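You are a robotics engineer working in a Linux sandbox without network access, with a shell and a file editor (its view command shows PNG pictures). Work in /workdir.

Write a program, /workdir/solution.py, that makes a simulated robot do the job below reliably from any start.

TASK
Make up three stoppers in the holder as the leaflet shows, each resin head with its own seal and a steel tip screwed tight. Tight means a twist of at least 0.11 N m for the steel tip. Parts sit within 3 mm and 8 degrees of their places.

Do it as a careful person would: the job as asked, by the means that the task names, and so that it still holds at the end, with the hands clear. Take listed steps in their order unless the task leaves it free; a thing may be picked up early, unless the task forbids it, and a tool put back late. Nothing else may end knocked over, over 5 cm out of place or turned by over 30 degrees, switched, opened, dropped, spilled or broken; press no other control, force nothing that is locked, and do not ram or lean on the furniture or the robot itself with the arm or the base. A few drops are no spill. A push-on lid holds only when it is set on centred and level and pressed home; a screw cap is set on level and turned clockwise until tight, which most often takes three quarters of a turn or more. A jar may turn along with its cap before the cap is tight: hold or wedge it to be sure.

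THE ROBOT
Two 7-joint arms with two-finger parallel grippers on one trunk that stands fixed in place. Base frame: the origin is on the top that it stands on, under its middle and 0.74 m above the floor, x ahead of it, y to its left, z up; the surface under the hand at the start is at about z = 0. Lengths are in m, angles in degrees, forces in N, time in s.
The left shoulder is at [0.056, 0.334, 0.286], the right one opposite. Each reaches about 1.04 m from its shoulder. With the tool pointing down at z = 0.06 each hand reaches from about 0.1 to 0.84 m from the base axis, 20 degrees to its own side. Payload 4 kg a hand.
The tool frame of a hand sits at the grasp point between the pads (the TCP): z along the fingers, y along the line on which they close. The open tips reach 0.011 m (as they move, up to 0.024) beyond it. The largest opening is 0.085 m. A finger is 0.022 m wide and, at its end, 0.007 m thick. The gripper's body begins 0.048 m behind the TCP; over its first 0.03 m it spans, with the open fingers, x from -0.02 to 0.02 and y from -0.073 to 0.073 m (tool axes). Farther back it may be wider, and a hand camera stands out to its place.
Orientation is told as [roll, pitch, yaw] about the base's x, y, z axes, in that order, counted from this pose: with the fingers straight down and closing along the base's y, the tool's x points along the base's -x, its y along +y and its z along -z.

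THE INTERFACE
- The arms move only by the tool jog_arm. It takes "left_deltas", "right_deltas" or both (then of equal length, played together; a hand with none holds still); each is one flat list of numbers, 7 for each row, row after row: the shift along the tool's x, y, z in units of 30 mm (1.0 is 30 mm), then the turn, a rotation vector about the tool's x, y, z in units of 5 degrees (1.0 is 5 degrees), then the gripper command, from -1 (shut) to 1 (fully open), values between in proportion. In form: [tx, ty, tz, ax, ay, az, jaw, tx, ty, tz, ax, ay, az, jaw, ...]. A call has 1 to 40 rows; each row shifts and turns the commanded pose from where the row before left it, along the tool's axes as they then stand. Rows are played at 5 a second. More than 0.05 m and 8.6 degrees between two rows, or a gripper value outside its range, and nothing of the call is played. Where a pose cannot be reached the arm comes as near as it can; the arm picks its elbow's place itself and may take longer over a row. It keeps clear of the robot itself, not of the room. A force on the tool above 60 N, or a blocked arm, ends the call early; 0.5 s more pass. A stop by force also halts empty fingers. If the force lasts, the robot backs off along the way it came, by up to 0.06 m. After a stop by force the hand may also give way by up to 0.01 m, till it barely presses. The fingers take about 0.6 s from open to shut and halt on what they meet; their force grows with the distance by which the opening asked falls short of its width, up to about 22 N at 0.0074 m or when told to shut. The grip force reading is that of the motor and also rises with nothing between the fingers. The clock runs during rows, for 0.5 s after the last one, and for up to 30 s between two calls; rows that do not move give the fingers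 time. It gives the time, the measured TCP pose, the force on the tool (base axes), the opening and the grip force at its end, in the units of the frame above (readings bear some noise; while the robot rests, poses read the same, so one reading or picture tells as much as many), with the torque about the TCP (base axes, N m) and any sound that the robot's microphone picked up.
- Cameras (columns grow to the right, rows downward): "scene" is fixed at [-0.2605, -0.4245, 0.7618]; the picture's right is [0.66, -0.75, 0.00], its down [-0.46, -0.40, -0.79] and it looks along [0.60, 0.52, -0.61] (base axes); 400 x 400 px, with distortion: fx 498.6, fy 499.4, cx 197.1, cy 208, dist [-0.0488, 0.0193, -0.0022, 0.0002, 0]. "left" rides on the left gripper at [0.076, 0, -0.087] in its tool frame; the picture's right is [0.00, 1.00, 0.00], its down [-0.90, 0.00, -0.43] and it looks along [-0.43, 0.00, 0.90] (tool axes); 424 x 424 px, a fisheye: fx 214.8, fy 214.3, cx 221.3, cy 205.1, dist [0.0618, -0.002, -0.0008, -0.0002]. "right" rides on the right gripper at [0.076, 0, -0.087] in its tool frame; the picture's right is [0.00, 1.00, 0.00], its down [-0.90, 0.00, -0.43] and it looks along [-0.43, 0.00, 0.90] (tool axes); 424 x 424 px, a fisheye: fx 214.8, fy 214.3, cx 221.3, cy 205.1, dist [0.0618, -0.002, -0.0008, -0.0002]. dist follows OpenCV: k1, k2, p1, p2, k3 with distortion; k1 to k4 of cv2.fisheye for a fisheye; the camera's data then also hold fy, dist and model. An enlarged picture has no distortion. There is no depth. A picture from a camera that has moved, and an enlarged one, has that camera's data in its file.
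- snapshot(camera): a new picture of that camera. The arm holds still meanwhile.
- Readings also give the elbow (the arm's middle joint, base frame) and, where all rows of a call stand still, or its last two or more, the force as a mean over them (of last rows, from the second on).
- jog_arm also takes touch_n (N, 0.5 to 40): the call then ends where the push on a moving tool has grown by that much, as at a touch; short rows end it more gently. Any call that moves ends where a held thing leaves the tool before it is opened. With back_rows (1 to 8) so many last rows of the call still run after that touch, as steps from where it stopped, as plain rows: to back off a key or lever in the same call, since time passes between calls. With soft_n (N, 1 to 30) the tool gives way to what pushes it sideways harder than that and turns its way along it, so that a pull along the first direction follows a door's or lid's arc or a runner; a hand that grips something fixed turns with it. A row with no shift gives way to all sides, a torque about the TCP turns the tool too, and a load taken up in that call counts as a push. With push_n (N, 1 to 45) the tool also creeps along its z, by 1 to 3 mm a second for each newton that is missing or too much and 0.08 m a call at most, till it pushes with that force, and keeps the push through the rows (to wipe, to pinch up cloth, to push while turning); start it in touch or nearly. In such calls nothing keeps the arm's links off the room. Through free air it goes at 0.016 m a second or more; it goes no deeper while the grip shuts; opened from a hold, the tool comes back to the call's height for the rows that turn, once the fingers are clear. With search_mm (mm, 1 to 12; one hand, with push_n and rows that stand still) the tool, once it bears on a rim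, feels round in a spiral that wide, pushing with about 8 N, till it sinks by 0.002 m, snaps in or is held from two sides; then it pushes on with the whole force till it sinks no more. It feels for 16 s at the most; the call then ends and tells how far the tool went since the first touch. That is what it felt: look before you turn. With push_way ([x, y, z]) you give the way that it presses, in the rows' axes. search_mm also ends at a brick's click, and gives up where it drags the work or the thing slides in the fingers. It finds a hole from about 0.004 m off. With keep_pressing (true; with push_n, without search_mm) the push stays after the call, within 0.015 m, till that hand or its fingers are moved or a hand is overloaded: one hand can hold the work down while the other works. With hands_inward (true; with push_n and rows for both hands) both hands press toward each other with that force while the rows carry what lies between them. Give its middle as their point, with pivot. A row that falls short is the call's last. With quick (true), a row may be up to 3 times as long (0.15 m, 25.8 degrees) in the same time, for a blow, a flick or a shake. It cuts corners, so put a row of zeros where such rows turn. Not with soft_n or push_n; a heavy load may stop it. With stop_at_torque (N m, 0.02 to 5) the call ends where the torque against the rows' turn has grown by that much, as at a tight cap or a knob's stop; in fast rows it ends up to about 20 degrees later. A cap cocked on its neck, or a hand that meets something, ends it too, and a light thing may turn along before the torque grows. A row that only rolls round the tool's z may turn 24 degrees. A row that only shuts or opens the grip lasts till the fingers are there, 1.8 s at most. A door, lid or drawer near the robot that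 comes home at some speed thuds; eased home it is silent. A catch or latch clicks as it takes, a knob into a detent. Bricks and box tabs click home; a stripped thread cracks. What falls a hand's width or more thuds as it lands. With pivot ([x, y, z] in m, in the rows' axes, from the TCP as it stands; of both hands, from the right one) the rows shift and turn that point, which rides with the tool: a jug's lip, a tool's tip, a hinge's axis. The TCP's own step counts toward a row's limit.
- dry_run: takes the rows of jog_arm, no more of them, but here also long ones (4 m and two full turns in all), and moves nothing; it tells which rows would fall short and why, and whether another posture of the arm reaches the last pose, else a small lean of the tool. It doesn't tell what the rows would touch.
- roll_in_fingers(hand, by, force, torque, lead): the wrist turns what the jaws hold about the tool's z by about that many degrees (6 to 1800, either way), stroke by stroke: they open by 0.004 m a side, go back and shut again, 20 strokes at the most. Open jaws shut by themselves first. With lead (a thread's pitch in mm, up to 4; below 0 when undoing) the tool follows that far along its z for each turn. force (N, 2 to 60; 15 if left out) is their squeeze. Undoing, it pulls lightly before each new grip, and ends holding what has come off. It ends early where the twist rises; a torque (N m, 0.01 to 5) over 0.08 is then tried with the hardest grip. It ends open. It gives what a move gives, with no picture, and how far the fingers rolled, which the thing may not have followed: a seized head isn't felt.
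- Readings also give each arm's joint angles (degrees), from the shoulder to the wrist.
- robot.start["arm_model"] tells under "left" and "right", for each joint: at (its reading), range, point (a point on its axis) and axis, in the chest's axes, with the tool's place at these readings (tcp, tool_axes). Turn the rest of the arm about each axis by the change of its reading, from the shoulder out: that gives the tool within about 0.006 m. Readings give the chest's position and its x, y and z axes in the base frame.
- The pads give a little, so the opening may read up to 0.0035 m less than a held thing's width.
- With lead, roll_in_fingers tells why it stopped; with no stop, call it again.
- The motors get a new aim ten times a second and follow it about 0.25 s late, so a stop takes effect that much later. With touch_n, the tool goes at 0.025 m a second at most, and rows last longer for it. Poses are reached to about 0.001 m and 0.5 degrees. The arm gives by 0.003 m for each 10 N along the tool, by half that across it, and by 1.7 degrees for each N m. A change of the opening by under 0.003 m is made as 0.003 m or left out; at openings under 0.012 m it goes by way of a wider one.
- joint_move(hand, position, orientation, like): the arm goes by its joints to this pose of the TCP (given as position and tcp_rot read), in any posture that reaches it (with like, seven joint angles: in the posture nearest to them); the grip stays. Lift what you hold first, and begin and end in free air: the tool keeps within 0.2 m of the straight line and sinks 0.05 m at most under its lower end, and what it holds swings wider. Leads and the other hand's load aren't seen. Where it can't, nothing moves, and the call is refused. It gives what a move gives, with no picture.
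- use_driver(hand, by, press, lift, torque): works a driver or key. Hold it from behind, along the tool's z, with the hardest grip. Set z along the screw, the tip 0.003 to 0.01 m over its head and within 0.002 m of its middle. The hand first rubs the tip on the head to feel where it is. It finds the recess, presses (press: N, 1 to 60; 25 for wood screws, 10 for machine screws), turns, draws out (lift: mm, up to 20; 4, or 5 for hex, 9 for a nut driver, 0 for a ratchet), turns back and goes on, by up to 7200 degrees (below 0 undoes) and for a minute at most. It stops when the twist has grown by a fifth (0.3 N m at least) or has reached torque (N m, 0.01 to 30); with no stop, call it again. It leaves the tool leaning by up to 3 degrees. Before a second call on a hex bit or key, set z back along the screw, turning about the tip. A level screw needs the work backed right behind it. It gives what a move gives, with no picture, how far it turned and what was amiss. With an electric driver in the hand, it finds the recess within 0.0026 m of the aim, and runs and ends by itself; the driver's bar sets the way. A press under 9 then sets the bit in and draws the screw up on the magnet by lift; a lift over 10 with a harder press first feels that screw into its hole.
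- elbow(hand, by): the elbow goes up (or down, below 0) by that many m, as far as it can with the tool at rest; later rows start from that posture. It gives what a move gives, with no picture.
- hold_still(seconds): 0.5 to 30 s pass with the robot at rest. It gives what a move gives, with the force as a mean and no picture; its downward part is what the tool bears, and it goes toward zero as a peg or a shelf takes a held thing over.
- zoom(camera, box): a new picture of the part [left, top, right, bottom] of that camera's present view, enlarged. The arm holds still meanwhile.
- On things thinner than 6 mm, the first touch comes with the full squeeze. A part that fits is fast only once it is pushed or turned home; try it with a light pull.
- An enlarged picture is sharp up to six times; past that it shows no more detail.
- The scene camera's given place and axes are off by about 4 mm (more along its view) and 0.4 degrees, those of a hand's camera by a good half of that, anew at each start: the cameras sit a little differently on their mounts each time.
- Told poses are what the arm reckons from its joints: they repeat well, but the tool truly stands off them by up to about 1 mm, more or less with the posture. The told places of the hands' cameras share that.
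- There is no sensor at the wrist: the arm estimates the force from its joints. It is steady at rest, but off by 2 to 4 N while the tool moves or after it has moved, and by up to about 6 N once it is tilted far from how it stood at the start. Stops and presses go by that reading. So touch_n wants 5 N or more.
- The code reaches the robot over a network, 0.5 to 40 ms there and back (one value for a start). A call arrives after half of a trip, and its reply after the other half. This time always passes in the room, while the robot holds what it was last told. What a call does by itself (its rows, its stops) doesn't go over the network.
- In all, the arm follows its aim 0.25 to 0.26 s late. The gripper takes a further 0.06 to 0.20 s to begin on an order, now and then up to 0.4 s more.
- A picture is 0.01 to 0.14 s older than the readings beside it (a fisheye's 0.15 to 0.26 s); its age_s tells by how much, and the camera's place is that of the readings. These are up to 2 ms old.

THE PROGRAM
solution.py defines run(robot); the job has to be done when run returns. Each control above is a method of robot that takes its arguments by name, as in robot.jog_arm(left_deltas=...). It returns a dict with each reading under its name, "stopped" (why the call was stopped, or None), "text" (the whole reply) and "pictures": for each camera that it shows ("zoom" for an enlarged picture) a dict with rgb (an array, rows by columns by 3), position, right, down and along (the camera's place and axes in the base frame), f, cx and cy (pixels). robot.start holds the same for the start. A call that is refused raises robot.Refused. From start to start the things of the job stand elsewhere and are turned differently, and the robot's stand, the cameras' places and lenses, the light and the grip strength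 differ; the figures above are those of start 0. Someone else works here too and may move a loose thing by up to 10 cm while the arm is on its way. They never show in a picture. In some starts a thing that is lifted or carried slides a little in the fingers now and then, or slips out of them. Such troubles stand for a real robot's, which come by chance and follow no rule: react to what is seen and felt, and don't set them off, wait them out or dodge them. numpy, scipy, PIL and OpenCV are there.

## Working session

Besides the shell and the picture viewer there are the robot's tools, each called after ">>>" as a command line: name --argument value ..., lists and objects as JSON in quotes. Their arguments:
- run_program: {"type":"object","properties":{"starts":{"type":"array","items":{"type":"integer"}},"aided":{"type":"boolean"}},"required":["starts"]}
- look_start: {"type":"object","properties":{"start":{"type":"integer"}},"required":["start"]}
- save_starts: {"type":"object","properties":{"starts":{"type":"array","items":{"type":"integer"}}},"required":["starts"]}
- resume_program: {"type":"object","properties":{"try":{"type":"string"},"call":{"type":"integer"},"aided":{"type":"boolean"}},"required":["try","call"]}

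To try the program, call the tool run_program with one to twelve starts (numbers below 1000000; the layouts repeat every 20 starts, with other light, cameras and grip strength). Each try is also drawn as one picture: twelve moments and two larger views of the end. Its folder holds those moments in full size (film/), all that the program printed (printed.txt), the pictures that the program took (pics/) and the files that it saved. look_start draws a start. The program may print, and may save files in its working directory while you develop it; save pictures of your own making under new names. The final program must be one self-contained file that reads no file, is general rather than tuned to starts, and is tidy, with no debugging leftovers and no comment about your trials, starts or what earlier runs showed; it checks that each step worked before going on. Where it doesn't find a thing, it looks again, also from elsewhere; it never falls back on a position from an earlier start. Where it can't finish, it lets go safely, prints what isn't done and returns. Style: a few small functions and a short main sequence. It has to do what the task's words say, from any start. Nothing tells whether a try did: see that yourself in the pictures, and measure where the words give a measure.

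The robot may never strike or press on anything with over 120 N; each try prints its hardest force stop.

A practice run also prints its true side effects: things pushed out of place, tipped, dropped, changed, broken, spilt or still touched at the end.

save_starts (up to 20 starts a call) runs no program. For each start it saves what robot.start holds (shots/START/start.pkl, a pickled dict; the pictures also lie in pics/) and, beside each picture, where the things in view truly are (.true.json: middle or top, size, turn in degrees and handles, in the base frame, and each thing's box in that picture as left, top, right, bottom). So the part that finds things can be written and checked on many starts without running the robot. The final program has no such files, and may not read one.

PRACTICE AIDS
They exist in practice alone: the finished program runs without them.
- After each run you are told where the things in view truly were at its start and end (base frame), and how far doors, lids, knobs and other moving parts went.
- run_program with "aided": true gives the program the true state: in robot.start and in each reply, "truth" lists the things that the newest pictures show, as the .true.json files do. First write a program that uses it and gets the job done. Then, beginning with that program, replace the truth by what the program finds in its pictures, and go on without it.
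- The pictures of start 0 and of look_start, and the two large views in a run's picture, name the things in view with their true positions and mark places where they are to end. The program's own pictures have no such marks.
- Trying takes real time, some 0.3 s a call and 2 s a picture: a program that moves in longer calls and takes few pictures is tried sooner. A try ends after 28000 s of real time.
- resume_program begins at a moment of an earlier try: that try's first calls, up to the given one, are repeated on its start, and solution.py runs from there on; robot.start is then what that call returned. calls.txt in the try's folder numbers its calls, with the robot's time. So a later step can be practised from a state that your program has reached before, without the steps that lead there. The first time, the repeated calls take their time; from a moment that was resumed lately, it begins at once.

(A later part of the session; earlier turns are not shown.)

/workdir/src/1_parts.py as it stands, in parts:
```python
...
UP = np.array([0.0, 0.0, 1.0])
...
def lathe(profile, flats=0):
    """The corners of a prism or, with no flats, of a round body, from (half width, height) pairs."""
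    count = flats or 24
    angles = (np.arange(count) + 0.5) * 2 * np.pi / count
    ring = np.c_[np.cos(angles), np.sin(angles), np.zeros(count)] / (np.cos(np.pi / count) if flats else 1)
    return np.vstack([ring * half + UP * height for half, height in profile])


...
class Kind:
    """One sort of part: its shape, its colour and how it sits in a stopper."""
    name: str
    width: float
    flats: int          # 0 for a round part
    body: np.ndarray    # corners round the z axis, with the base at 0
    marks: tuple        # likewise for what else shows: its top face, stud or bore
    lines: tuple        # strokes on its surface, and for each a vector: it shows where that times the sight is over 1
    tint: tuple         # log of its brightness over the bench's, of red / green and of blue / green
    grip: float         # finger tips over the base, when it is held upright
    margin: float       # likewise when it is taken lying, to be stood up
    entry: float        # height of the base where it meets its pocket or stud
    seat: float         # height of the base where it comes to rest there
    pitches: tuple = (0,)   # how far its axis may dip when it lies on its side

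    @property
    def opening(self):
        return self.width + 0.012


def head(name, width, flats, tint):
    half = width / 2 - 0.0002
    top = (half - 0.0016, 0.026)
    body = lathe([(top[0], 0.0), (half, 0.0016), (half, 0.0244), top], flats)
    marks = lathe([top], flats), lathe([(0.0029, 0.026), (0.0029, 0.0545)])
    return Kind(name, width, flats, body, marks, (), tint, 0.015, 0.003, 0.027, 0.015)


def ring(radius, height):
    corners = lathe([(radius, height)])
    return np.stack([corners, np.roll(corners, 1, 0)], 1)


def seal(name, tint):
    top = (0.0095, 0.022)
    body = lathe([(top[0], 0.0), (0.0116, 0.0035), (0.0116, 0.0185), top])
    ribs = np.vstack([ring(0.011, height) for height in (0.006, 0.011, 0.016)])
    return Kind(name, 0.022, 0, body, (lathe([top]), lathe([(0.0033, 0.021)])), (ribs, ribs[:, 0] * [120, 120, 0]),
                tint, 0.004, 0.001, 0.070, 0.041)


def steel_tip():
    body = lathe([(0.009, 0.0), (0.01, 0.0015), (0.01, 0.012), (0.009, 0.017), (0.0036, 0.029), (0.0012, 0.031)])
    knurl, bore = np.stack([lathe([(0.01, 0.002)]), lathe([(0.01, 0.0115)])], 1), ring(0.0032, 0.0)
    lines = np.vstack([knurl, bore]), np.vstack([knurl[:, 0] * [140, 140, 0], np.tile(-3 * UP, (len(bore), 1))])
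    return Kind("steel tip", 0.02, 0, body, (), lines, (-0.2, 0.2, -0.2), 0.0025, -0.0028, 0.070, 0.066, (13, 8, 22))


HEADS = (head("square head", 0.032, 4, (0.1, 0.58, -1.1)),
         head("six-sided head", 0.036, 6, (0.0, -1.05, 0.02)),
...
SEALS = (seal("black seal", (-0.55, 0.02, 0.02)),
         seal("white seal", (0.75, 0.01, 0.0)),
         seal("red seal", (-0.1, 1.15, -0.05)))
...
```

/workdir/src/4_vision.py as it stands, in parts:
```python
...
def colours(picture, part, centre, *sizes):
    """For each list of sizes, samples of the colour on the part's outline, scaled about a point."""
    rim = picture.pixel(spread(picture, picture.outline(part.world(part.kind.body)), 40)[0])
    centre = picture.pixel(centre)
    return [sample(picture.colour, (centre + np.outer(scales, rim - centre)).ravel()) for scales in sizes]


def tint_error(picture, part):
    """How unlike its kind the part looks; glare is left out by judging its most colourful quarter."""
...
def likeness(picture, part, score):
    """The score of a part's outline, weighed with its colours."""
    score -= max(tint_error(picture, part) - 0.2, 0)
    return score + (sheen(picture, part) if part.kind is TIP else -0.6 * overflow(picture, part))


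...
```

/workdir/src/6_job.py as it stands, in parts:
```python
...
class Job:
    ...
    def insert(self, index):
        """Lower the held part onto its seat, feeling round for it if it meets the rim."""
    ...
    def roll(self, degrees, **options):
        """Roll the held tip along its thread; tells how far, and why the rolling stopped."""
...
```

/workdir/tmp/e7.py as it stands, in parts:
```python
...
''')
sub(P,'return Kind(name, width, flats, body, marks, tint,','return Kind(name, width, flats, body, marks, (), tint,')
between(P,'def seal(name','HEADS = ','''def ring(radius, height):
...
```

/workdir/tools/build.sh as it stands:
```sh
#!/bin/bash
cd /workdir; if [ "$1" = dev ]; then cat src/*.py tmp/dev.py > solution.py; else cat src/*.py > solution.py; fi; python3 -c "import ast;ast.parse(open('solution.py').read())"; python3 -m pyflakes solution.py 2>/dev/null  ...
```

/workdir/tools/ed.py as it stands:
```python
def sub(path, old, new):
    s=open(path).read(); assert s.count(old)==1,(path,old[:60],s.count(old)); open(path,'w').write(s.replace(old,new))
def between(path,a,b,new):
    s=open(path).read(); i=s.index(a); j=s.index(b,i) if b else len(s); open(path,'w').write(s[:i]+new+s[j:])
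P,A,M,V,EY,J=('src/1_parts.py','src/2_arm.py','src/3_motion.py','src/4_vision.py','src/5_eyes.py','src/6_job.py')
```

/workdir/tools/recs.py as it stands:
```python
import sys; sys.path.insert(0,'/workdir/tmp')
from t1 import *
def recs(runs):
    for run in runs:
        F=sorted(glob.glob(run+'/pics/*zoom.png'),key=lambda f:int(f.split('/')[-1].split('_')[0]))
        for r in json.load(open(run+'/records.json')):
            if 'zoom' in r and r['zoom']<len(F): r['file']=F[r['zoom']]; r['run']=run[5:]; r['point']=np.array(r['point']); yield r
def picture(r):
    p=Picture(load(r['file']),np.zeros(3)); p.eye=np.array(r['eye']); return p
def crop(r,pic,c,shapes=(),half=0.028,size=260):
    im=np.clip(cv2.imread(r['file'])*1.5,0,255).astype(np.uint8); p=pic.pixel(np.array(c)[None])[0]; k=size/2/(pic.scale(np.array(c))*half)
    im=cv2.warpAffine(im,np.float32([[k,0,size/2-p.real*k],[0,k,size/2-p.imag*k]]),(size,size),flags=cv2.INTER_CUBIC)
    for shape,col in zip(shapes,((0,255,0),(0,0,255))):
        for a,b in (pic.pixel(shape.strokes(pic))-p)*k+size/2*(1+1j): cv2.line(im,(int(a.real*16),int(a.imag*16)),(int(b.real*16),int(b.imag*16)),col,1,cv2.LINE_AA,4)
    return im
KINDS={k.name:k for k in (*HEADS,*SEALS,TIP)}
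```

```bash
cd /workdir && cat src/6_job.py; cat tmp/dev.py; cat tmp/drop.py
```

```text
SKEWS = (0, 15, 30, 90, 45, 75, 60)     # of the jaws to a lying part, the best first


def finger_ends(kind, axes):
    """The two corners of a finger's end, from the TCP, as they stand when it holds the part."""
    return finger_reach(kind.width) * axes[:, 2] + np.outer([-1, 1], FINGER_HALF * axes[:, 0])


def grasp(part, yaw, tilt, depth=0.0004):
    """The aim for taking a part round its thickest place, with the finger tips this far over its foot."""
    axes = attitude(yaw, tilt)
    ends, across = finger_ends(part.kind, axes), axes[:, 1]
    contact = ends.mean(axis=0) + np.sign(tilt) * (ends[0] - ends[1]) / 4
    waist = part.world(UP * min(0.4 * part.kind.width, 0.013))
    waist += across * (np.mean(part.extent(across)) - waist @ across)
    height = part.foot[2] + depth - ends[:, 2].min()
    return Aim(np.r_[(waist - contact)[:2], height], axes, 0.06 * UP, abs(tilt) / 15, part)


def slanted(aim):
    """The same aim, approached from the side that the hand leans to."""
    return replace(aim, approach=0.03 * UP - 0.045 * aim.axes[:, 2], cost=aim.cost + 0.5)


def standing_grasp(part, tilt):
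    """The aim for taking a lying part from the side of its point, with its base left free."""
    aim, axis = grasp(part, part.yaw + 180 * (tilt < 0), tilt), part.axes[:, 2]
    free = ((aim.place + finger_ends(part.kind, aim.axes) - part.base) @ axis).min()
    slide = (part.kind.margin - free) * axis * [1, 1, 0] / (1 - axis[2] ** 2)
    return replace(aim, place=aim.place + slide, cost=0.0)


def yaws_alike(kind):
    return np.arange(0, 360, 360 / (kind.flats or 24))


def upright_grasps(part, tilts):
    aims = [grasp(part, part.yaw + 90 + yaw, tilt, part.kind.grip) for yaw in yaws_alike(part.kind) for tilt in tilts]
    return aims + [slanted(aim) for aim in aims if aim.cost]


def standing_grasps(part):
    return [standing_grasp(part, tilt) for tilt in (-25 - part.pitch, -22 - part.pitch, 60, 66)]


def low_grasps(part, skew):
    """The aims for taking a part low down as it lies, with the jaws this much askew, and the opening for them."""
    aims = [grasp(part, part.yaw + yaw, tilt)
            for yaw in {skew, -skew, 180 + skew, 180 - skew} for tilt in (0, -10, 10, -22, 22, -38, 38)]
    aims += [replace(aim, place=aim.place + shift * np.cross(UP, aim.axes[:, 1]), cost=aim.cost + 0.5)
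             for aim in aims for shift in (-0.006, 0.006)]
    return aims, np.ptp(part.extent(aims[0].axes[:, 1])) + 0.011


def carry(part, aim, target, rise):
    """The aim that sets a part, which was taken at an aim, down as the target."""
    turning = target.axes @ part.axes.T
    return Aim(target.base + turning @ (aim.place - part.base), turning @ aim.axes, rise * UP, part=target)


def roomy(plans):
    """The plans in which the arm is unfolded enough to roll the wrist to and fro."""
    return [plan for plan in plans if plan.posture[3] < np.radians(122)]


def holds(plans):
    """The plans in groups of the same hand and tilt."""
    groups = {}
    for plan in plans:
        groups.setdefault((plan.hand, round(plan.aim.axes[2, 0], 2)), []).append(plan)
    return list(groups.values())


class Job:
    """Takes the parts one at a time and fits them."""
    ATTEMPTS = 25

    def __init__(self, robot):
        self.room = Room()
        self.body = Body(robot, self.room)
        self.eyes = Eyes(self.body)
        self.held = None        # the hand, the part as it was taken and the aim at which it was

    def look_round(self):
        for hand in HANDS:
            x, y, z = self.body.pose(hand)[0]
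            for place in ((x - 0.03, y, max(z, 0.33)), (0.32, y, 0.35)):
                self.body.jog(hand, np.array(place), step=0.03)
        self.eyes.survey()
        self.eyes.calibrate()
        self.eyes.search(self.room.holder.foot)

    def seat_plans(self, hand, part, aim, index):
        """Ways to bring a part, held as at the aim, to its seat."""
        kind, holder = part.kind, self.room.holder
        seats = [Part(kind, holder.pocket(index) + kind.seat * UP, holder.yaw + yaw) for yaw in yaws_alike(kind)]
        aims = [carry(part, aim, seat, kind.entry - kind.seat + 0.035) for seat in seats]
        plans = self.body.plans(aims, kind.opening, (hand,), ignore=self.room.fitted[index])
        return roomy(plans) if kind is TIP else plans

    def fitting_plans(self, part, index, ignore=()):
        """Ways to take an upright part so that the same hand can fit it."""
        aims = upright_grasps(part, (0,) if part.kind is TIP else (0, -15, 15, -28, 28))
        options = []
        for plans in holds(self.body.plans(aims, part.kind.opening, ignore=[part, *ignore])):
            if not options or plans[0].cost < min(cost for cost, _ in options):
                seats = self.seat_plans(plans[0].hand, part, plans[0].aim, index)
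                options += [(plans[0].cost + seat.cost, plans) for seat in seats[:1]]
        return min(options, key=lambda option: option[0])[1] if options else []

    def free_spots(self, part):
        """Places on the bench with room round them, well apart, the handiest for this part first."""
        room, points = self.room, self.room.bench(0.03) + 0.01 * UP
        gaps = np.minimum.reduce([room.things_distance(points, [part]), room.furniture_distance(points),
                                  room.leaflet.distance(points) - 0.03, self.body.trunk_distance(points) - 0.05])
        costs = sum(np.linalg.norm(points - near, axis=1) for near in (part.foot, room.holder.foot))
        order, spots = np.argsort(costs - 8 * np.minimum(gaps, 0.08)), []
        for point in points[order][gaps[order] > 0.04] * [1, 1, 0]:
            if all(np.linalg.norm(point - spot) > 0.065 for spot in spots):
                spots.append(point)
        return spots[:20]

    def spot_plans(self, hand, part, aim, pitch, index=None):
        """Ways to set a part, held as at the aim, on a free spot; with an index, one that leads on to that stopper."""
        body, kind, found = self.body, part.kind, []
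        for rank, spot in enumerate(self.free_spots(part)):
            aims = [carry(part, aim, Part(kind, spot, yaw, pitch), 0.06) for yaw in range(0, 360, 20)]
            plans = body.plans(aims, kind.opening, (hand,), ignore=[part])
            if index is not None and pitch is None:
                plans = [plan for plan in plans[:2] if self.fitting_plans(plan.aim.part, index, [part])]
            elif index is not None:
                aims = [standing_grasps(plan.aim.part)[0] for plan in plans]
                onward = {plan.aim.part: plan.cost for plan in body.plans(aims, kind.opening, ignore=[part])[::-1]}
                plans = [replace(plan, cost=(plan.cost + onward[plan.aim.part]) / 2)
                         for plan in plans if plan.aim.part in onward]
            found = sorted(found + plans, key=lambda plan: plan.cost)
            if found and found[0].cost < 1.3 + 0.1 * rank:
                break
        return found

    def take(self, part, plans, opening):
        """Take the part if a last look finds it where it was; tells whether it did."""
        body, kind = self.body, part.kind
        plan = body.go_to(plans)
        body.set_jaws(plan.hand, opening)
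        picture = self.eyes.zoom(plan.hand, part.middle, 0.045)
        seen = identify(picture, np.r_[part.middle[:2], part.foot[2]], [kind], 0.3)
        self.room.loose.remove(part)
        if seen is None:
            raise Failed(f"the {kind.name} is no longer where it was")
        period = 360 if part.lying else 360 / (kind.flats or np.inf)
        turned = (seen.yaw - part.yaw + period / 2) % period - period / 2 if period else 0.0
        if seen.lying != part.lying or abs(turned) > 10 or np.linalg.norm(seen.middle - part.middle) > 0.005:
            self.room.loose.append(seen)
            return False
        part = replace(part, foot=seen.foot, yaw=part.yaw + turned)
        self.grip(plan.hand, carry(plan.aim.part, plan.aim, part, 0.0))
        body.back_out()
        return True

    def grip(self, hand, aim, allowed=0.003):
        """Lower the open fingers to within so much of the aim, and shut them on its part."""
        body, kind, opening = self.body, aim.part.kind, self.body.opening[hand]
        if body.feel_down(hand, aim.place, aim.axes) > allowed:
            raise Failed(f"the fingers met something beside the {kind.name}")
        body.set_jaws(hand, 0.0)
        if not kind.width - 0.004 < body.width(hand) < opening - 0.003:
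            body.set_jaws(hand, opening)
            raise Failed(f"the fingers did not close on the {kind.name}")
        body.load[hand], self.held = body.width(hand), (hand, aim.part, aim)

    def put_down(self, plans, allowed=0.012):
        """Set the held part on the bench, unless it meets something more than so far above it."""
        body, plan = self.body, self.body.go_to(plans)
        hand, aim = plan.hand, plan.aim
        if body.feel_down(hand, aim.place - 0.008 * UP, aim.axes, force=5) - 0.008 > allowed:
            self.room.others.append(aim.part.foot)
            raise Failed("something lies on the free spot")
        body.set_jaws(hand, max(body.width(hand), aim.part.kind.width) + 0.016)
        self.room.loose.append(aim.part)
        body.back_out()

    def lay_aside(self):
        """Come up, and put down whatever is in the fingers, however it hangs there."""
        self.body.back_out()
        if any(self.body.load.values()):
            self.put_down(self.spot_plans(*self.held, self.held[1].pitch), np.inf)

    def grip_unseen(self, plans, opening, allowed):
        plan = self.body.go_to(plans)
        self.body.set_jaws(plan.hand, opening)
        self.grip(plan.hand, plan.aim, allowed)

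    def grip_tip(self, tip):
        """Take hold of a tip that is on its stud, ready to roll it."""
        self.grip_unseen(roomy(self.body.plans(upright_grasps(tip, [0]), TIP.opening)), TIP.opening, 0.003)

    def rescue(self, part):
        """Take a part off the holder, however it rests there, and lay it on the bench."""
        if part.kind is TIP and not part.lying and part.foot[2] > TIP.seat - 0.001:
            self.grip_tip(part)
            self.unscrew()
        else:
            choices = [low_grasps(part, skew) for skew in SKEWS]
            opening = min(max(opening for _, opening in choices) + 0.006, FULL_OPENING)
            aims = [replace(aim, cost=aim.cost + 0.3 * rank * part.lying)
                    for rank, (aims, _) in enumerate(choices) for aim in aims]
            self.grip_unseen(self.body.plans(aims, opening), opening, 0.008)
        self.lay_aside()

    def restage(self, part, index):
        """Stand or move a part so that it is a step nearer to being fitted; tells if there is a way to."""
        kind = part.kind
        if part.lying:
            choices = [(standing_grasps(part), kind.opening, None)]
            choices += [(*low_grasps(part, skew), part.pitch) for skew in SKEWS]
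        else:
            choices = [(upright_grasps(part, (0, -15, 15, -30, 30, 45, 60)), kind.opening, None)]
        for aims, opening, pitch in choices:
            for plans in holds(self.body.plans(aims, opening, ignore=[part])):
                if self.spot_plans(plans[0].hand, part, plans[0].aim, pitch, index):
                    if self.take(part, plans, opening):
                        self.put_down(self.spot_plans(*self.held, pitch, index))
                    return True
        return False

    def insert(self, index):
        """Lower the held part onto its seat, feeling round for it if it meets the rim."""
        body, (hand, part, _) = self.body, self.held
        aim, kind = body.go_to(self.seat_plans(*self.held, index)).aim, part.kind
        place, allowed = aim.place, min(0.4 * (kind.entry - kind.seat), 0.006)
        for attempt in range(3):
            if attempt:
                body.stay(hand, 2, push_n=10, search_mm=5, push_way=(-UP @ aim.axes).tolist())
                place = np.r_[body.pose(hand)[0][:2], place[2]]
            if body.pose(hand)[0][2] > place[2] + allowed:
                body.feel_down(hand, place - 0.004 * UP, aim.axes)
            if body.pose(hand)[0][2] < place[2] + allowed:
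                return aim.part
        if kind is TIP:
            self.unscrew()
        raise Failed(f"the {kind.name} did not go down onto its seat")

    def roll(self, degrees, **options):
        """Roll the held tip along its thread; tells how far, and why the rolling stopped."""
        hand = self.held[0]
        self.body.load[hand] = 0.0
        reply = self.body.call("roll_in_fingers", hand=hand, by=degrees,
                               lead=float(np.sign(degrees) * THREAD_PITCH), **options)
        if "shut on nothing" in reply["text"]:
            raise Failed("the steel tip has left its stud")
        return reply.get("fingers rolled", 0.0), reply["stopped"] or ""

    def screw_tight(self, tip):
        """Roll the tip down its whole thread, till the twist is well over the 0.11 N m that count as tight."""
        turned = 0.0
        for torque in (0.16, 0.16, 0.15, 0.14, 0.13):
            degrees, stop = self.roll(900, torque=torque)
            turned += degrees
            if "rose to the torque" in stop:
                if turned > 200 * THREAD_TURNS:
                    return
                break
            if stop:
                self.body.back_out()
                self.grip_tip(tip)
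        self.unscrew()
        raise Failed("the steel tip did not run down its thread")

    def unscrew(self):
        """Roll the held tip off its stud, so that it can be lifted without the rest of the stopper."""
        if "come off" not in self.roll(-1500)[1]:
            raise Failed("the steel tip did not come off its stud")
        self.body.load[self.held[0]] = self.body.width(self.held[0])

    def fit(self, part, plans, index):
        if not self.take(part, plans, part.kind.opening):
            return
        seated = self.insert(index)
        if part.kind is TIP:
            self.screw_tight(seated)
            seated = seated.moved(-THREAD_TURNS * THREAD_PITCH / 1000 * UP)
        self.body.set_jaws(self.held[0], part.kind.opening)
        self.body.back_out()
        self.room.fitted[index].append(seated)
        if not self.eyes.confirm(self.held[0], seated):
            self.room.fitted[index].remove(seated)
            raise Failed(f"the {part.kind.name} is not on its seat")

    def recover(self, kind):
        """Lay down what is held, and look for whatever has gone astray."""
        self.lay_aside()
        near = min((self.body.pose(hand)[0] for hand in HANDS), key=lambda tcp: tcp[2])
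        for distance, least in ((0.42, 0.25), (0.3, 0.1)):
            self.eyes.search(near, distance)
            for missing in self.room.missing():
                part = self.eyes.search_holder(missing, least)
                if part:
                    self.rescue(part)
            if any(part.kind is kind for part in self.room.loose):
                return
            self.room.loose, self.room.others = [], []
        raise Unfinished(f"the {kind.name} was not found")

    def advance(self, kind, index):
        """Fit a part of this kind or else make that easier, if need be by moving a neighbour away."""
        loose, pocket = self.room.loose, self.room.holder.pocket(index)
        parts = sorted((part for part in loose if part.kind is kind),
                       key=lambda part: part.lying + np.linalg.norm(part.foot - pocket))
        for part in parts:
            plans = [] if part.lying else self.fitting_plans(part, index)
            if plans:
                return self.fit(part, plans, index)
            if self.restage(part, index):
                return None
        for other in sorted(loose, key=lambda other: np.linalg.norm(other.middle - parts[0].middle))[1:4]:
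            if self.restage(other, [other.kind in kinds for kinds in STOPPERS].index(True)):
                return None
        if not self.room.others:
            loose.remove(parts[0])
        self.room.others = []
        raise Failed(f"the {kind.name} can't be taken where it lies")

    def add(self, kind, index):
        """Fit a part of this kind to a stopper, whatever has to be done first."""
        count, trouble = len(self.room.fitted[index]), False
        for _ in range(self.ATTEMPTS):
            try:
                if trouble or not any(part.kind is kind for part in self.room.loose):
                    self.recover(kind)
                trouble = False
                self.advance(kind, index)
            except Failed as failure:
                print(f"Trying again: {failure}.")
                trouble = True
            if len(self.room.fitted[index]) > count:
                return
        raise Unfinished(f"the {kind.name} could not be fitted")

    def withdraw(self):
        """Leave nothing in the fingers, and take the hands away."""
        with suppress(Failed):
            self.lay_aside()
        for hand in HANDS:
            with suppress(Failed):
                self.body.park(hand)


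def run(robot):
    job = Job(robot)
    try:
        job.look_round()
        for step in range(3):
            for index, kinds in enumerate(STOPPERS):
                job.add(kinds[step], index)
        print("All three stoppers are made up.")
    except (Failed, Unfinished) as failure:
        left = [f"{kind.name} in the {kinds[0].name}'s pocket"
                for kinds, fitted in zip(STOPPERS, job.room.fitted) for kind in kinds[len(fitted):]]
        print(f"Stopping: {failure}. Not done: {'; '.join(left)}.")
    job.withdraw()


import time, json, traceback
_log = open('log.txt', 'w', buffering=1)
_state = {'n': 0, 'body': None}
def _say(*a): print(f"[{_state['n']}]", *a, file=_log)
def _mm(v): return np.round(np.asarray(v, float) * 1000, 1).tolist()
def _part(p): return None if p is None else f"{p.kind.name} {_mm(p.middle)} yaw {p.yaw:.0f} pitch {p.pitch}"
_print = print
def print(*a, **k):
    _print(*a, **k)
    if 'file' not in k: _say('PRINT', *a)
class _Proxy:
    def __init__(s, r): s.r, s.start, s.Refused = r, r.start, r.Refused
    def __getattr__(s, name):
        def f(**k):
            _state['n'] += 1
            try: rep = getattr(s.r, name)(**k)
            except s.Refused as e:
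                _say(name, 'REFUSED', str(e)[:300], k.get('hand'), np.round(k.get('like', 0)).tolist(), 'from', _state['last'].get(f"{k.get('hand')}_joint angles")); raise
            if 'time_s' in rep: _state['last'] = rep
            hand = k.get('hand') or k.get('camera') or ('left' if 'left_deltas' in k else 'right')
            opts = {a: b for a, b in k.items() if a in ('touch_n', 'push_n', 'search_mm', 'by', 'torque')}
            if name == 'dry_run':
                if 'every row' not in rep['text']: _say(name, rep['text'][:300])
            elif name != 'zoom' and name != 'hold_still':
                _say(name, hand, opts or '', f"t={rep['time_s']:.0f}", _mm(rep[hand + '_position']), [round(x) for x in rep[hand + '_tcp_rot']], 'w', round(rep[hand + '_gripper_width'] * 1000, 1), 'F', rep[hand + '_force'], (rep['stopped'] or '')[:150], rep.get('sound') or '')
                if name == 'roll_in_fingers' or 'search_mm' in k: _say('   ', ' | '.join(l for l in rep['text'].split('\n') if not l.startswith(('left_', 'right_', 'chest', 'time_s')))[:600], rep[hand + '_joint angles'])
            if name == 'zoom': _state['truth'] = rep.get('truth'); _state['zoom'] = (_state['n'], hand); _state['z'] = _state.get('z', -1) + 1
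            return rep
        return f
def _wrap(owner, name, show):
    old = owner[name] if isinstance(owner, dict) else getattr(owner, name)
    def new(*a, **k):
        t = time.process_time(); out = old(*a, **k); line = show(out, *a, **k)
        if line: _say(name.upper(), line, f'cpu {time.process_time() - t:.1f}')
        return out
    owner.__setitem__(name, new) if isinstance(owner, dict) else setattr(owner, name, new)
_records = []
def _ident(out, picture, point, kinds, least, **k):
    T = [t for t in _state.get('truth') or [] if np.hypot(*(np.array(t['centre']) - point)[:2]) < 0.03]
    _records.append(dict(zoom=_state['z'], call=_state['zoom'][0], eye=picture.eye.tolist(), point=np.asarray(point).tolist(), kinds=[x.name for x in kinds], out=_part(out), truth=T))
    return f"at {_mm(point)} -> {_part(out)} " + (f'score {likeness(picture, *refine(picture, out)):.2f} ' if out else '') + ' '.join(f"TRUE {t['name']} {_mm(t['centre'])} {t['yaw']} {t['tilt']}" for t in T)
_wrap(globals(), 'identify', _ident)
_wrap(globals(), 'measure_holder', lambda o, *a: f'{_mm(o[0].foot)} {o[0].yaw:.2f} {o[1]:.2f}')
_wrap(Eyes, 'survey', lambda o, e: f'{e.room.holder} {e.room.leaflet}')
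_wrap(Eyes, 'calibrate', lambda o, e: f'{_mm(e.room.holder.foot)} {e.room.holder.yaw:.2f} {[_mm(x) for x in e.offset.values()]}')
_wrap(Eyes, 'scan', lambda o, e, p, d: f'{_mm(p)} {d} missing {[k.name for k in e.room.missing()]} others {len(e.room.others)}')
_wrap(Eyes, 'search_holder', lambda o, e, k, l: f'{k.name} {l} -> {_part(o)} TRUE ' + str([(t['name'][:9], _mm(t['centre']), t['tilt']) for t in _state.get('truth') or [] if k.name.split()[-1] in t['name']]))
_wrap(Job, 'insert', lambda o, j, i: f'{_part(o)} aim {_mm(carry(j.held[1], j.held[2], o, 0).place)}')
_wrap(Job, 'put_down', lambda o, j, *p: f'{_part(j.room.loose[-1])} tilt {np.degrees(np.arcsin(j.held[2].axes[2,0])):.0f}')
_wrap(Job, 'add', lambda o, j, k, i: f'DONE {k.name} {i}')
_old_confirm = Eyes.confirm
def _confirm(e, hand, part):
    z = e.zoom
    def zoom(*a):
        pic = z(*a); seen, score = refine(pic, part); _say('CONFIRM', part.kind.name, _mm(seen.foot - part.foot), f'{score:.2f} tint {tint_error(pic, seen):.2f}')
        _records.append(dict(zoom=_state['z'], call=_state['zoom'][0], eye=pic.eye.tolist(), point=part.foot.tolist(), kinds=[part.kind.name], out='confirm', yaw=float(part.yaw))); return pic
    e.zoom = zoom
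    try: return _old_confirm(e, hand, part)
    finally: del e.zoom
Eyes.confirm = _confirm
_run = run
def run(robot):
    try: _run(_Proxy(robot))
    finally: json.dump(_records, open('records.json', 'w')); _say('cpu', time.process_time())
_og=Job.insert; _dropped=set(); _rng=None
def _ins(j,index):
    global _rng
    _rng=_rng or np.random.default_rng(int(abs(j.body.robot.start['left_position'][0])*1e4))
    hand,part,_=j.held; key=(part.kind.name,index)
    if key not in _dropped:
        _dropped.add(key)
        if _rng.random()<0.67:
            j.body.go_to(j.seat_plans(*j.held,index)); a=_rng.uniform(0,6.3); r=_rng.choice([0,0.005,0.01,0.015,0.025]); p=j.body.pose(hand)[0]+r*np.array([np.cos(a),np.sin(a),0])+(0.02*UP if r>0.01 else 0)
            j.body.jog(hand,p); j.body.set_jaws(hand,part.kind.opening); raise Failed(f'TEST DROP {part.kind.name} {r}')
    return _og(j,index)
Job.insert=_ins
```

```bash
cd /workdir && cat > tmp/e8.py <<'EOF'
import sys; sys.path.insert(0,'tools')
from ed import *
between(P,'def ring(radius','HEADS = (','''def seal(name, tint):
    top = (0.0095, 0.022)
    body = lathe([(top[0], 0.0), (0.0116, 0.0035), (0.0116, 0.0185), top])
    return Kind(name, 0.022, 0, body, (lathe([top]), lathe([(0.0033, 0.021)])), tint, 0.004, 0.001, 0.070, 0.041)


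def steel_tip():
    body = lathe([(0.009, 0.0), (0.01, 0.0015), (0.01, 0.012), (0.009, 0.017), (0.0036, 0.029), (0.0012, 0.031)])
    knurl, rim = np.stack([lathe([(0.01, 0.002)]), lathe([(0.01, 0.0115)])], 1), lathe([(0.0032, 0.0)])
    bore = np.stack([rim, np.roll(rim, 1, 0)], 1)
    lines = np.vstack([knurl, bore]), np.vstack([knurl[:, 0] * [140, 140, 0], np.tile(-3 * UP, (len(bore), 1))])
    return Kind("steel tip", 0.02, 0, body, (), (-0.2, 0.2, -0.2), 0.0025, -0.0028, 0.070, 0.066, (13, 8, 22), lines)


''')
sub(P,'''    lines: tuple        # strokes on its surface, and for each a vector: it shows where that times the sight is over 1
''','')
sub(P,'''    pitches: tuple = (0,)   # how far its axis may dip when it lies on its side
''','''    pitches: tuple = (0,)   # how far its axis may dip when it lies on its side
    lines: tuple = ()       # strokes on its surface, and their normals: the longer one is, the more widely it shows
''')
sub(P,'body, marks, (), tint,','body, marks, tint,')
sub(V,'''    """The score of a part's outline, weighed with its colours."""
    score -= max(tint_error(picture, part) - 0.2, 0)
''','''    """The score of a part's outline, weighed with its colours; a lying seal's ribs break its outline up."""
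    score += 0.1 * (part.lying and part.kind in SEALS) - max(tint_error(picture, part) - 0.2, 0)
''')
EOF
python3 tmp/e8.py && tools/build.sh dev && cat tools/ev.py && cat tools/sum.sh
```

```text
"""vision evaluation on recorded pictures: python3 tools/ev.py [patch.py]"""
import os,sys; os.environ['OMP_NUM_THREADS']='1'; sys.path.insert(0,'/workdir/tools')
from recs import *
import sol
from collections import defaultdict
cv2.setNumThreads(1)
def data(runs):
    for r in recs(runs):
        if r['out']=='confirm' or (r['run'].startswith('013') and r['call']>812): continue
        T=sorted([t for t in r.get('truth') or [] if any(k in t['name'] for k in('seal','resin head','steel tip')) and t['centre'][2]<0.035],key=lambda t:np.linalg.norm((t['centre']-r['point'])[:2]))
        r['T']=T[0] if T and np.linalg.norm((T[0]['centre']-r['point'])[:2])<0.014 else None
        if T and not r['T']: continue
        yield r
def table(pic,point,kinds):
    found=[]
    for kind in kinds:
        for group in sol.poses(kind,point):
            part,score=sol.refine(pic,sol.match(pic,group,0.014,0.001)[0])
            found.append((part,sol.likeness(pic,part,score)))
    return found
import re
def recal(run,cache={}):
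    if run not in cache:
        L=open(f'runs/{run}/log.txt').read().split('\n'); hands=[]; h=None
        for l in L:
            m=re.match(r'\[\d+\] joint_move (left|right)',l)
            if m: h=m[1]
            if 'MEASURE_HOLDER' in l: hands.append(h)
            if 'CALIBRATE' in l: nums=[float(x) for x in re.findall(r'-?\d+\.\d+',l)]; break
        F=sorted(glob.glob(f'runs/{run}/pics/*zoom.png'),key=lambda f:int(f.split('/')[-1].split('_')[0])); rows,feet=[0.1*np.eye(8)[2:]],[np.zeros(6)]
        for h,f in zip(hands,F[1:]):
            pic=sol.Picture(load(f),np.zeros(3)); hol,s=sol.measure_holder(pic,sol.Holder(np.r_[nums[:2],0]/1000,0.0))
            rows.append(np.c_[np.eye(3,2),np.kron(np.eye(2)[HANDS.index(h)],-pic.axes.T)]); feet.append(hol.foot)
        x=np.linalg.lstsq(np.vstack(rows),np.concatenate(feet),rcond=None)[0]; old=np.array(nums[4:10]).reshape(2,3)/1000
        if run.startswith('013'): old=np.array([[-1.2,2.1,-0.6],[-1.6,0.7,-6.1]])/1000
        cache[run]=old,x[2:].reshape(2,3)
        if os.environ.get('CAL'): print(run,(x*1000).round(1),round(s,2))
    return cache[run]
def corrected(r):
    pic=sol.Picture(load(r['file']),np.zeros(3)); old,new=recal(r['run']); off=pic.axes@(np.array(r['eye'])-pic.eye)
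    pic.eye=pic.eye+new[np.argmin(np.linalg.norm(old-off,axis=1))]@pic.axes; return pic
def evaluate(runs,shift,fast=True):
    G=defaultdict(list); bad=[]
    for r in data(runs):
        pic=corrected(r); t=r['T']; K={k.name:k for k in (*sol.HEADS,*sol.SEALS,sol.TIP)}
        kinds=[K[k] for k in r['kinds']]
        if fast and len(kinds)>1: kinds=[k for k in kinds if 'head' not in k.name or (t and k.name[:3]==t['name'][:3])]
        d='near' if np.linalg.norm(pic.eye-r['point'])<0.25 else 'far '
        found=table(pic,r['point'],kinds)
        if t is None: p,s=max(found,key=lambda x:x[1]); G['none'].append((s,0,0,r['run'][:3]+r['run'][9:]+':'+str(r['call'])+p.kind.name[:3])); continue
        ok=lambda p:p.kind.name[-3:]==t['name'][-3:] and p.lying==(t['tilt']>20)
        p,s=max([f for f in found if ok(f[0])],key=lambda x:x[1]); w=max(f[1] for f in found if not ok(f[0]))
        G[d+' '+t['name'][-4:]+('L' if p.lying else 'U')].append((s,s-w,np.linalg.norm((p.middle-t['centre'])[:2])*1000,r['run'][:3]+r['run'][9:]+':'+str(r['call'])))
    for k,v in sorted(G.items()):
        a=np.array([x[:3] for x in v])
        if k=='none': print('  none',len(v),[(round(float(x[0]),2),x[3]) for x in sorted(v)[::-1][:5]])
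        else: print(f"  {k} n{len(v)} score min {a[:,0].min():.2f} med {np.median(a[:,0]):.2f} | lead min {a[:,1].min():.2f} med {np.median(a[:,1]):.2f} | err rms {np.sqrt((a[:,2]**2).mean()):.1f} max {a[:,2].max():.1f} | {v[a[:,0].argmin()][3]} {v[a[:,1].argmin()][3]} {v[a[:,2].argmax()][3]}")
if __name__=='__main__':
    runs=sorted(r for r in glob.glob('runs/*') if os.path.exists(r+'/records.json') and r[5:8]>=os.environ.get('FROM','000'))
    if sys.argv[1:]: exec(sys.argv[1],sol.__dict__)
    evaluate(runs,0.004)
#!/bin/bash
# short summary of dev runs
for r in "$@"; do echo "== $r: calls $(tail -1 $r/log.txt)"; grep -e PRINT -e REFUSED -e Traceback -e dry_run $r/log.txt | cut -c1-${W:-170}; done
```

>>> run_program --starts '[8,17,18]' --aided true

```text
start 8: the program ran to its end; ended at 970 s after 397 calls; force stops 0; side effects: none; picture: runs/023_start8/film.png
truly, at the start (base frame, m): square resin head middle [0.263, 0.163, 0.028], turned 2.0 degrees; ribbed seal middle [0.099, -0.173, 0.011], turned -79.0 degrees; six-sided resin head middle [0.073, 0.087, 0.028], turned -119.0 degrees; ribbed seal middle [0.085, -0.121, 0.011], turned 112.0 degrees; eight-sided resin head middle [0.147, 0.109, 0.028], turned 138.0 degrees; steel tip middle [0.076, -0.059, 0.009], turned 3.0 degrees; steel tip middle [0.165, -0.041, 0.009], turned 84.0 degrees; steel tip middle [0.298, -0.166, 0.009], turned -133.0 degrees; leaflet middle [0.466, -0.136, 0.133], turned -77.0 degrees; pouring funnel middle [0.34, 0.36, 0.027], turned 90.0 degrees; funnel block middle [0.34, 0.36, 0.01], turned -90.0 degrees; locating dome middle [0.375, 0.44, 0.009], turned 90.0 degrees; locating dome middle [0.32, 0.44, 0.009], turned 90.0 degrees; thumb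 nut middle [0.235, 0.32, 0.008], turned 90.0 degrees; ball stopper pattern middle [0.245, 0.395, 0.022], turned -90.0 degrees; locating dome middle [0.375, 0.495, 0.009], turned 90.0 degrees
truly, at the end (base frame, m): square resin head middle [0.22, -0.003, 0.043], turned 0.0 degrees; ribbed seal middle [0.22, -0.003, 0.052], turned -35.0 degrees; six-sided resin head middle [0.22, -0.075, 0.043], turned -150.0 degrees; ribbed seal middle [0.221, -0.075, 0.052], turned 144.0 degrees; eight-sided resin head middle [0.22, -0.147, 0.043], turned 180.0 degrees; ribbed seal middle [0.221, -0.147, 0.052], turned 130.0 degrees; steel tip middle [0.22, -0.075, 0.078], turned -49.0 degrees; steel tip middle [0.22, -0.003, 0.078], turned -29.0 degrees; steel tip middle [0.22, -0.147, 0.078], turned 46.0 degrees; faceted stopper pattern middle [0.165, 0.475, 0.023], turned -90.0 degrees; pointed stopper pattern middle [0.165, 0.395, 0.025], turned -90.0 degrees; mould box base middle [0.22, 0.695, 0.049], turned -90.0 degrees; drum stopper pattern middle [0.245, 0.475, 0.02], turned -90.0 degrees; thumb nut middle [0.165, 0.32, 0.008], turned 90.0 degrees; ball stopper pattern middle [0.245, 0.395, 0.022], turned -90.0 degrees
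Trying again: the fingers met something beside the steel tip.
Trying again: the fingers met something beside the steel tip.
All three stoppers are made up.

start 17: the program ran to its end; ended at 1217 s after 484 calls; force stops 0; side effects: none; picture: runs/023_start17/film.png
truly, at the start (base frame, m): square resin head middle [0.083, -0.107, 0.028], turned -3.0 degrees; ribbed seal middle [0.393, -0.381, 0.011], turned -2.0 degrees; six-sided resin head middle [0.258, 0.016, 0.028], turned 157.0 degrees; ribbed seal middle [0.138, -0.362, 0.011], turned -25.0 degrees; eight-sided resin head middle [0.361, -0.038, 0.028], turned 26.0 degrees; ribbed seal middle [0.34, -0.285, 0.011], turned 131.0 degrees; steel tip middle [0.343, -0.389, 0.009], turned 98.0 degrees; steel tip middle [0.395, -0.435, 0.009], turned 27.0 degrees; steel tip middle [0.414, -0.281, 0.009], turned 108.0 degrees; lid middle [0.615, -0.755, 0.173], turned -115.0 degrees; spray can middle [0.615, -0.755, 0.089], turned -115.0 degrees; leaflet middle [0.564, -0.275, 0.133], turned -90.0 degrees; pouring funnel middle [0.39, 0.16, 0.027], turned 90.0 degrees; funnel block middle [0.39, 0.16, 0.01], turned -90.0 degrees; gloss paint tin middle [0.585, -0.875, 0.059], turned -80.0 degrees; locating dome middle [0.425, 0.24, 0.009], turned 90.0 degrees
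truly, at the end (base frame, m): square resin head middle [0.27, -0.203, 0.043], turned 1.0 degrees; ribbed seal middle [0.27, -0.203, 0.052], turned -19.0 degrees; six-sided resin head middle [0.27, -0.275, 0.043], turned 92.0 degrees; ribbed seal middle [0.27, -0.275, 0.052], turned -69.0 degrees; eight-sided resin head middle [0.27, -0.347, 0.043], turned -46.0 degrees; ribbed seal middle [0.27, -0.347, 0.052], turned 146.0 degrees; steel tip middle [0.27, -0.347, 0.078], turned 33.0 degrees; steel tip middle [0.27, -0.275, 0.078], turned 35.0 degrees; steel tip middle [0.27, -0.203, 0.078], turned 55.0 degrees; mould box base middle [0.27, 0.495, 0.049], turned -90.0 degrees
Trying again: the square head did not go down onto its seat.
Trying again: the part slipped in the fingers.
Trying again: the part slipped in the fingers.
All three stoppers are made up.

start 18: the program ran to its end; ended at 1119 s after 451 calls; force stops 0; side effects: none; picture: runs/023_start18/film.png
truly, at the start (base frame, m): square resin head middle [0.085, 0.017, 0.028], turned 87.0 degrees; ribbed seal middle [0.331, -0.434, 0.011], turned -165.0 degrees; six-sided resin head middle [0.125, -0.196, 0.028], turned 12.0 degrees; ribbed seal middle [0.382, -0.368, 0.011], turned 113.0 degrees; eight-sided resin head middle [0.424, 0.095, 0.028], turned -167.0 degrees; ribbed seal middle [0.255, -0.376, 0.011], turned -79.0 degrees; steel tip middle [0.363, -0.105, 0.009], turned 145.0 degrees; steel tip middle [0.045, -0.178, 0.009], turned -132.0 degrees; steel tip middle [0.281, -0.457, 0.009], turned 101.0 degrees; lid middle [0.615, -0.655, 0.173], turned -115.0 degrees; spray can middle [0.615, -0.655, 0.089], turned -115.0 degrees; leaflet middle [0.563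, -0.16, 0.133], turned -90.0 degrees; gloss paint tin middle [0.585, -0.775, 0.059], turned -80.0 degrees; thumb nut middle [0.285, 0.22, 0.008], turned 90.0 degrees; pouring funnel middle [0.39, 0.26, 0.027], turned 90.0 degrees; funnel block middle [0.39, 0.26, 0.01], turned -90.0 degrees
truly, at the end (base frame, m): square resin head middle [0.27, -0.103, 0.043], turned 92.0 degrees; ribbed seal middle [0.271, -0.103, 0.052], turned -163.0 degrees; six-sided resin head middle [0.27, -0.175, 0.043], turned 31.0 degrees; ribbed seal middle [0.27, -0.175, 0.052], turned -30.0 degrees; eight-sided resin head middle [0.27, -0.247, 0.043], turned 90.0 degrees; ribbed seal middle [0.27, -0.247, 0.052], turned -58.0 degrees; steel tip middle [0.27, -0.103, 0.078], turned -96.0 degrees; steel tip middle [0.27, -0.175, 0.078], turned -159.0 degrees; steel tip middle [0.27, -0.247, 0.078], turned 98.0 degrees; faceted stopper pattern middle [0.215, 0.375, 0.023], turned -90.0 degrees; mould box base middle [0.27, 0.595, 0.049], turned -90.0 degrees
Trying again: the part slipped in the fingers.
Trying again: the six-sided head is no longer where it was.
Trying again: the eight-sided head did not go down onto its seat.
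Trying again: the part slipped in the fingers.
Trying again: the part slipped in the fingers.
Trying again: the part slipped in the fingers.
All three stoppers are made up.
```

```bash
cd /workdir; grep -n -B12 -A3 "met something" runs/023_start8/log.txt | cut -c1-220; echo; grep -n -B22 -A12 "did not go down" runs/023_start17/log.txt | cut -c1-260
```

```text
160-[168] INSERT red seal [220.2, -147.6, 52.0] yaw 0 pitch None aim [220.2, -147.6, 68.3] cpu 0.1
161-[169] jog_arm left  t=293 [220.3, -147.4, 65.4] [0, 0, 90] w 33.5 F [-0.3, 1.2, 0.4]  
162-[170] jog_arm left  t=296 [220.8, -147.4, 132.1] [0, 0, 90] w 33.5 F [0.9, 3.8, 1.2]  
163-[171] CONFIRM red seal [1.0, 1.5, 0.0] 0.67 tint 0.16
164-[171] ADD DONE red seal 2 cpu 0.8
165-[172] joint_move left  t=300 [189.5, -104.5, 126.7] [-5, 11, 131] w 33.5 F [1.9, 3.0, 0.7]  
166-[173] joint_move left  t=302 [174.8, -75.0, 101.6] [-5, 17, 147] w 33.5 F [1.9, 1.1, 0.9]  
167-[174] joint_move left  t=303 [160.9, -44.2, 86.1] [0, 22, 164] w 33.5 F [1.4, 2.9, 0.6]  
168-[176] jog_arm left  t=305 [160.9, -44.2, 86.1] [0, 22, 164] w 36.7 F [1.4, 2.9, 0.6]  
169-[177] IDENTIFY at [164.7, -42.1, 0.0] -> steel tip [166.0, -41.1, 9.0] yaw 134 pitch 13 score 0.49 TRUE steel tip [165.0, -41.0, 9.0] 84.0 103 cpu 0.2
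170-[178] jog_arm left {'touch_n': 7} t=309 [161.7, -43.1, 43.9] [0, 22, 164] w 36.7 F [1.2, 3.8, 1.2] stopped in row 17 (left hand): the force on the tool changed by as much as was asked; the commanded pose now lies on 
171-[179] jog_arm left {'touch_n': 7} t=310 [161.7, -43.4, 43.9] [0, 22, 164] w 36.7 F [1.6, 4.5, 2.1] stopped in row 3 (left hand): the force on the tool changed by as much as was asked; the commanded pose now lies on t
172:[179] PRINT Trying again: the fingers met something beside the steel tip.
173-[180] jog_arm left  t=311 [159.9, -43.4, 86.7] [0, 22, 164] w 36.7 F [2.3, 3.9, -1.2]  
174-[181] joint_move left  t=315 [120.1, 3.8, 322.4] [0, 10, 150] w 36.7 F [2.1, 1.0, -0.1]  
175-[184] IDENTIFY at [170.2, -41.6, 0.0] -> steel tip [165.7, -40.6, 9.0] yaw 135 pitch 13 score 0.66 TRUE steel tip [165.0, -41.0, 9.0] 84.0 103 cpu 0.5
176-[185] IDENTIFY at [70.2, -13.6, 0.0] -> None  cpu 0.6
177-[185] SCAN [170.2, -25.6, 0.0] 0.42 missing [] others 2 cpu 1.6
178-[186] joint_move left  t=320 [180.2, -34.6, 210.2] [-4, 22, 161] w 36.7 F [-0.1, 2.2, 0.6]  
179-[187] joint_move left  t=322 [161.5, -42.4, 86.3] [0, 22, 165] w 36.7 F [2.6, 2.0, 0.6]  
180-[189] jog_arm left  t=323 [161.8, -42.6, 86.1] [0, 22, 165] w 36.7 F [2.8, 1.6, 0.9]  
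181-[190] IDENTIFY at [165.7, -40.6, 0.0] -> steel tip [166.5, -41.4, 9.3] yaw 134 pitch 8 score 0.53 TRUE steel tip [165.0, -41.0, 9.0] 84.0 103 cpu 0.2
182-[191] jog_arm left {'touch_n': 7} t=327 [161.7, -43.3, 43.7] [0, 22, 164] w 36.7 F [2.3, 4.1, 1.9] stopped in row 16 (left hand): the force on the tool changed by as much as was asked; the commanded pose now lies on 
183-[192] jog_arm left {'touch_n': 7} t=328 [161.5, -43.5, 43.7] [0, 22, 164] w 36.7 F [2.1, 4.4, 2.2] stopped in row 3 (left hand): the force on the tool changed by as much as was asked; the commanded pose now lies on t
184:[192] PRINT Trying again: the fingers met something beside the steel tip.
185-[193] jog_arm left  t=330 [162.7, -41.3, 85.7] [0, 22, 164] w 36.7 F [2.2, 3.1, -1.2]  
186-[194] joint_move left  t=333 [111.4, -25.4, 322.2] [0, 10, 180] w 36.7 F [0.7, 2.7, 0.7]  
187-[197] IDENTIFY at [170.2, -41.6, 0.0] -> steel tip [166.5, -40.1, 9.0] yaw 135 pitch 13 score 0.61 TRUE steel tip [165.0, -41.0, 9.0] 84.0 103 cpu 0.5

69-[79] joint_move right  t=142 [125.6, -659.8, 300.7] [4, 2, -173] w 85.1 F [0.7, -1.6, 1.1]  
70-[80] joint_move right  t=144 [-76.2, -568.4, 264.0] [5, 0, 150] w 85.1 F [0.0, -0.9, -0.5]  
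71-[81] joint_move left  t=147 [126.4, 636.2, 304.0] [-12, 1, 179] w 85.1 F [-2.0, 1.2, -0.1]  
72-[82] joint_move left  t=150 [342.0, 532.1, 349.3] [-19, 5, 147] w 85.1 F [-0.8, 1.8, -1.8]  
73-[83] joint_move left  t=152 [431.2, 285.6, 398.8] [-24, 10, 114] w 85.1 F [-0.4, 1.9, -0.2]  
74-[84] joint_move left  t=154 [356.7, 14.5, 260.4] [-7, 11, 101] w 85.1 F [-1.0, 1.3, -0.8]  
75-[85] joint_move left  t=157 [82.7, -105.6, 97.2] [0, 0, 87] w 85.1 F [-1.0, 0.8, -0.5]  
76-[87] jog_arm left  t=158 [83.4, -105.2, 97.2] [0, 0, 87] w 44.4 F [-1.0, 1.2, -0.1]  
77-[88] IDENTIFY at [82.8, -105.6, 0.0] -> square head [81.5, -106.1, 13.0] yaw 87 pitch None score 0.64 TRUE square resin head [83.0, -107.0, 28.0] -3.0 0 cpu 0.1
78-[89] jog_arm left {'touch_n': 7} t=163 [81.0, -105.4, 36.8] [0, 0, 87] w 44.4 F [0.0, -0.3, 0.8]  
79-[90] jog_arm left  t=165 [81.1, -105.6, 37.1] [0, 0, 87] w 32.0 F [0.1, -0.3, 0.9]  
80-[91] jog_arm left  t=167 [83.8, -104.8, 97.7] [0, 0, 87] w 32.0 F [-2.1, 1.8, -2.9]  
81-[92] joint_move left  t=168 [139.7, -155.9, 100.8] [3, 5, 91] w 32.0 F [-0.3, 1.2, -0.4]  
82-[93] joint_move left  t=170 [270.1, -201.9, 99.4] [0, 0, 90] w 32.0 F [-0.8, 1.1, -0.2]  
83-[95] jog_arm left {'touch_n': 7} t=174 [269.6, -202.8, 60.0] [0, 0, 90] w 32.0 F [0.2, 3.2, -0.1] stopped in row 16 (left hand): the force on the tool changed by as much as was asked; the commanded pose now lies on the row's line, as far along as t 
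84-[96] jog_arm left {'touch_n': 7} t=175 [269.5, -202.5, 60.0] [0, 0, 90] w 32.0 F [-1.2, 1.5, -0.4] stopped in row 3 (left hand): the force on the tool changed by as much as was asked; the commanded pose now lies on the row's line, as far along as th 
85-[97] jog_arm left {'push_n': 10, 'search_mm': 5} t=192 [270.2, -204.0, 60.3] [0, -1, 90] w 32.0 F [-1.7, 10.6, 6.9]  
86-[97]     left joints allow a turn about the tool's z of: [190.0, -230.0] | the left tool went since the first touch: [0.0006, -0.0011, 0.0002] [67.6, 50.4, -1.7, 75.6, 1.8, 54.8, 19.9]
87-[98] jog_arm left {'touch_n': 7} t=193 [270.2, -203.7, 60.3] [0, 0, 90] w 32.0 F [-1.6, 1.3, 0.9] stopped in row 3 (left hand): the force on the tool changed by as much as was asked; the commanded pose now lies on the row's line, as far along as th 
88-[99] jog_arm left {'push_n': 10, 'search_mm': 5} t=211 [269.6, -201.8, 59.8] [-1, 1, 89] w 32.0 F [-4.3, 0.2, 7.0]  
89-[99]     left joints allow a turn about the tool's z of: [190.0, -240.0] | the left tool went since the first touch: [-0.0009, 0.0017, -0.0001] [66.9, 48.8, -2.9, 79.4, 3.2, 50.4, 19.7]
90-[100] jog_arm left {'touch_n': 7} t=212 [269.7, -201.8, 59.9] [-1, 1, 90] w 32.0 F [-1.8, -1.0, -1.3] stopped in row 3 (left hand): the force on the tool changed by as much as was asked; the commanded pose now lies on the row's line, as far along as th 
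91:[100] PRINT Trying again: the square head did not go down onto its seat.
92-[101] jog_arm left  t=213 [271.0, -199.6, 99.8] [-1, 0, 90] w 32.0 F [-0.6, 1.3, -0.3]  
93-[102] joint_move left  t=214 [386.4, -221.8, 237.1] [-18, 8, 90] w 32.0 F [-1.8, 1.4, -1.9]  
94-[103] joint_move left  t=216 [215.9, -184.9, 99.1] [-1, 0, 86] w 32.0 F [-2.9, 0.9, -0.5]  
95-[104] joint_move left  t=217 [149.4, -154.3, 97.3] [0, 0, 80] w 32.0 F [0.7, 2.3, -1.4]  
96-[106] jog_arm left {'touch_n': 5} t=222 [148.9, -153.5, 45.1] [0, 0, 80] w 32.0 F [-1.6, 1.8, -0.1] stopped in row 20 (left hand): the force on the tool changed by as much as was asked; the commanded pose now lies on the row's line, as far along as t 
97-[107] jog_arm left {'touch_n': 5} t=223 [149.0, -154.6, 45.1] [0, 0, 80] w 32.0 F [-1.0, 1.2, 1.3] stopped in row 3 (left hand): the force on the tool changed by as much as was asked; the commanded pose now lies on the row's line, as far along as th 
98-[108] jog_arm left  t=224 [149.0, -154.6, 45.0] [0, 0, 80] w 48.1 F [-0.9, 0.9, 0.4]  
99-[109] jog_arm left  t=226 [149.4, -153.9, 97.4] [0, 0, 80] w 48.1 F [-0.6, 1.6, -0.9]  
100-[109] PUT_DOWN square head [149.3, -154.1, 13.0] yaw 80 pitch None tilt 0 cpu 0.0
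101-[110] joint_move left  t=227 [149.4, -153.7, 97.1] [0, 0, 80] w 48.1 F [-0.7, 1.6, -1.0]  
102-[112] jog_arm left  t=228 [149.5, -154.2, 97.5] [0, 0, 80] w 43.9 F [-0.1, 2.5, -1.5]  
103-[113] IDENTIFY at [149.3, -154.1, 0.0] -> square head [147.8, -153.9, 13.0] yaw 80 pitch None score 0.60 TRUE square resin head [149.0, -155.0, 28.0] -10.0 0 cpu 0.1
```

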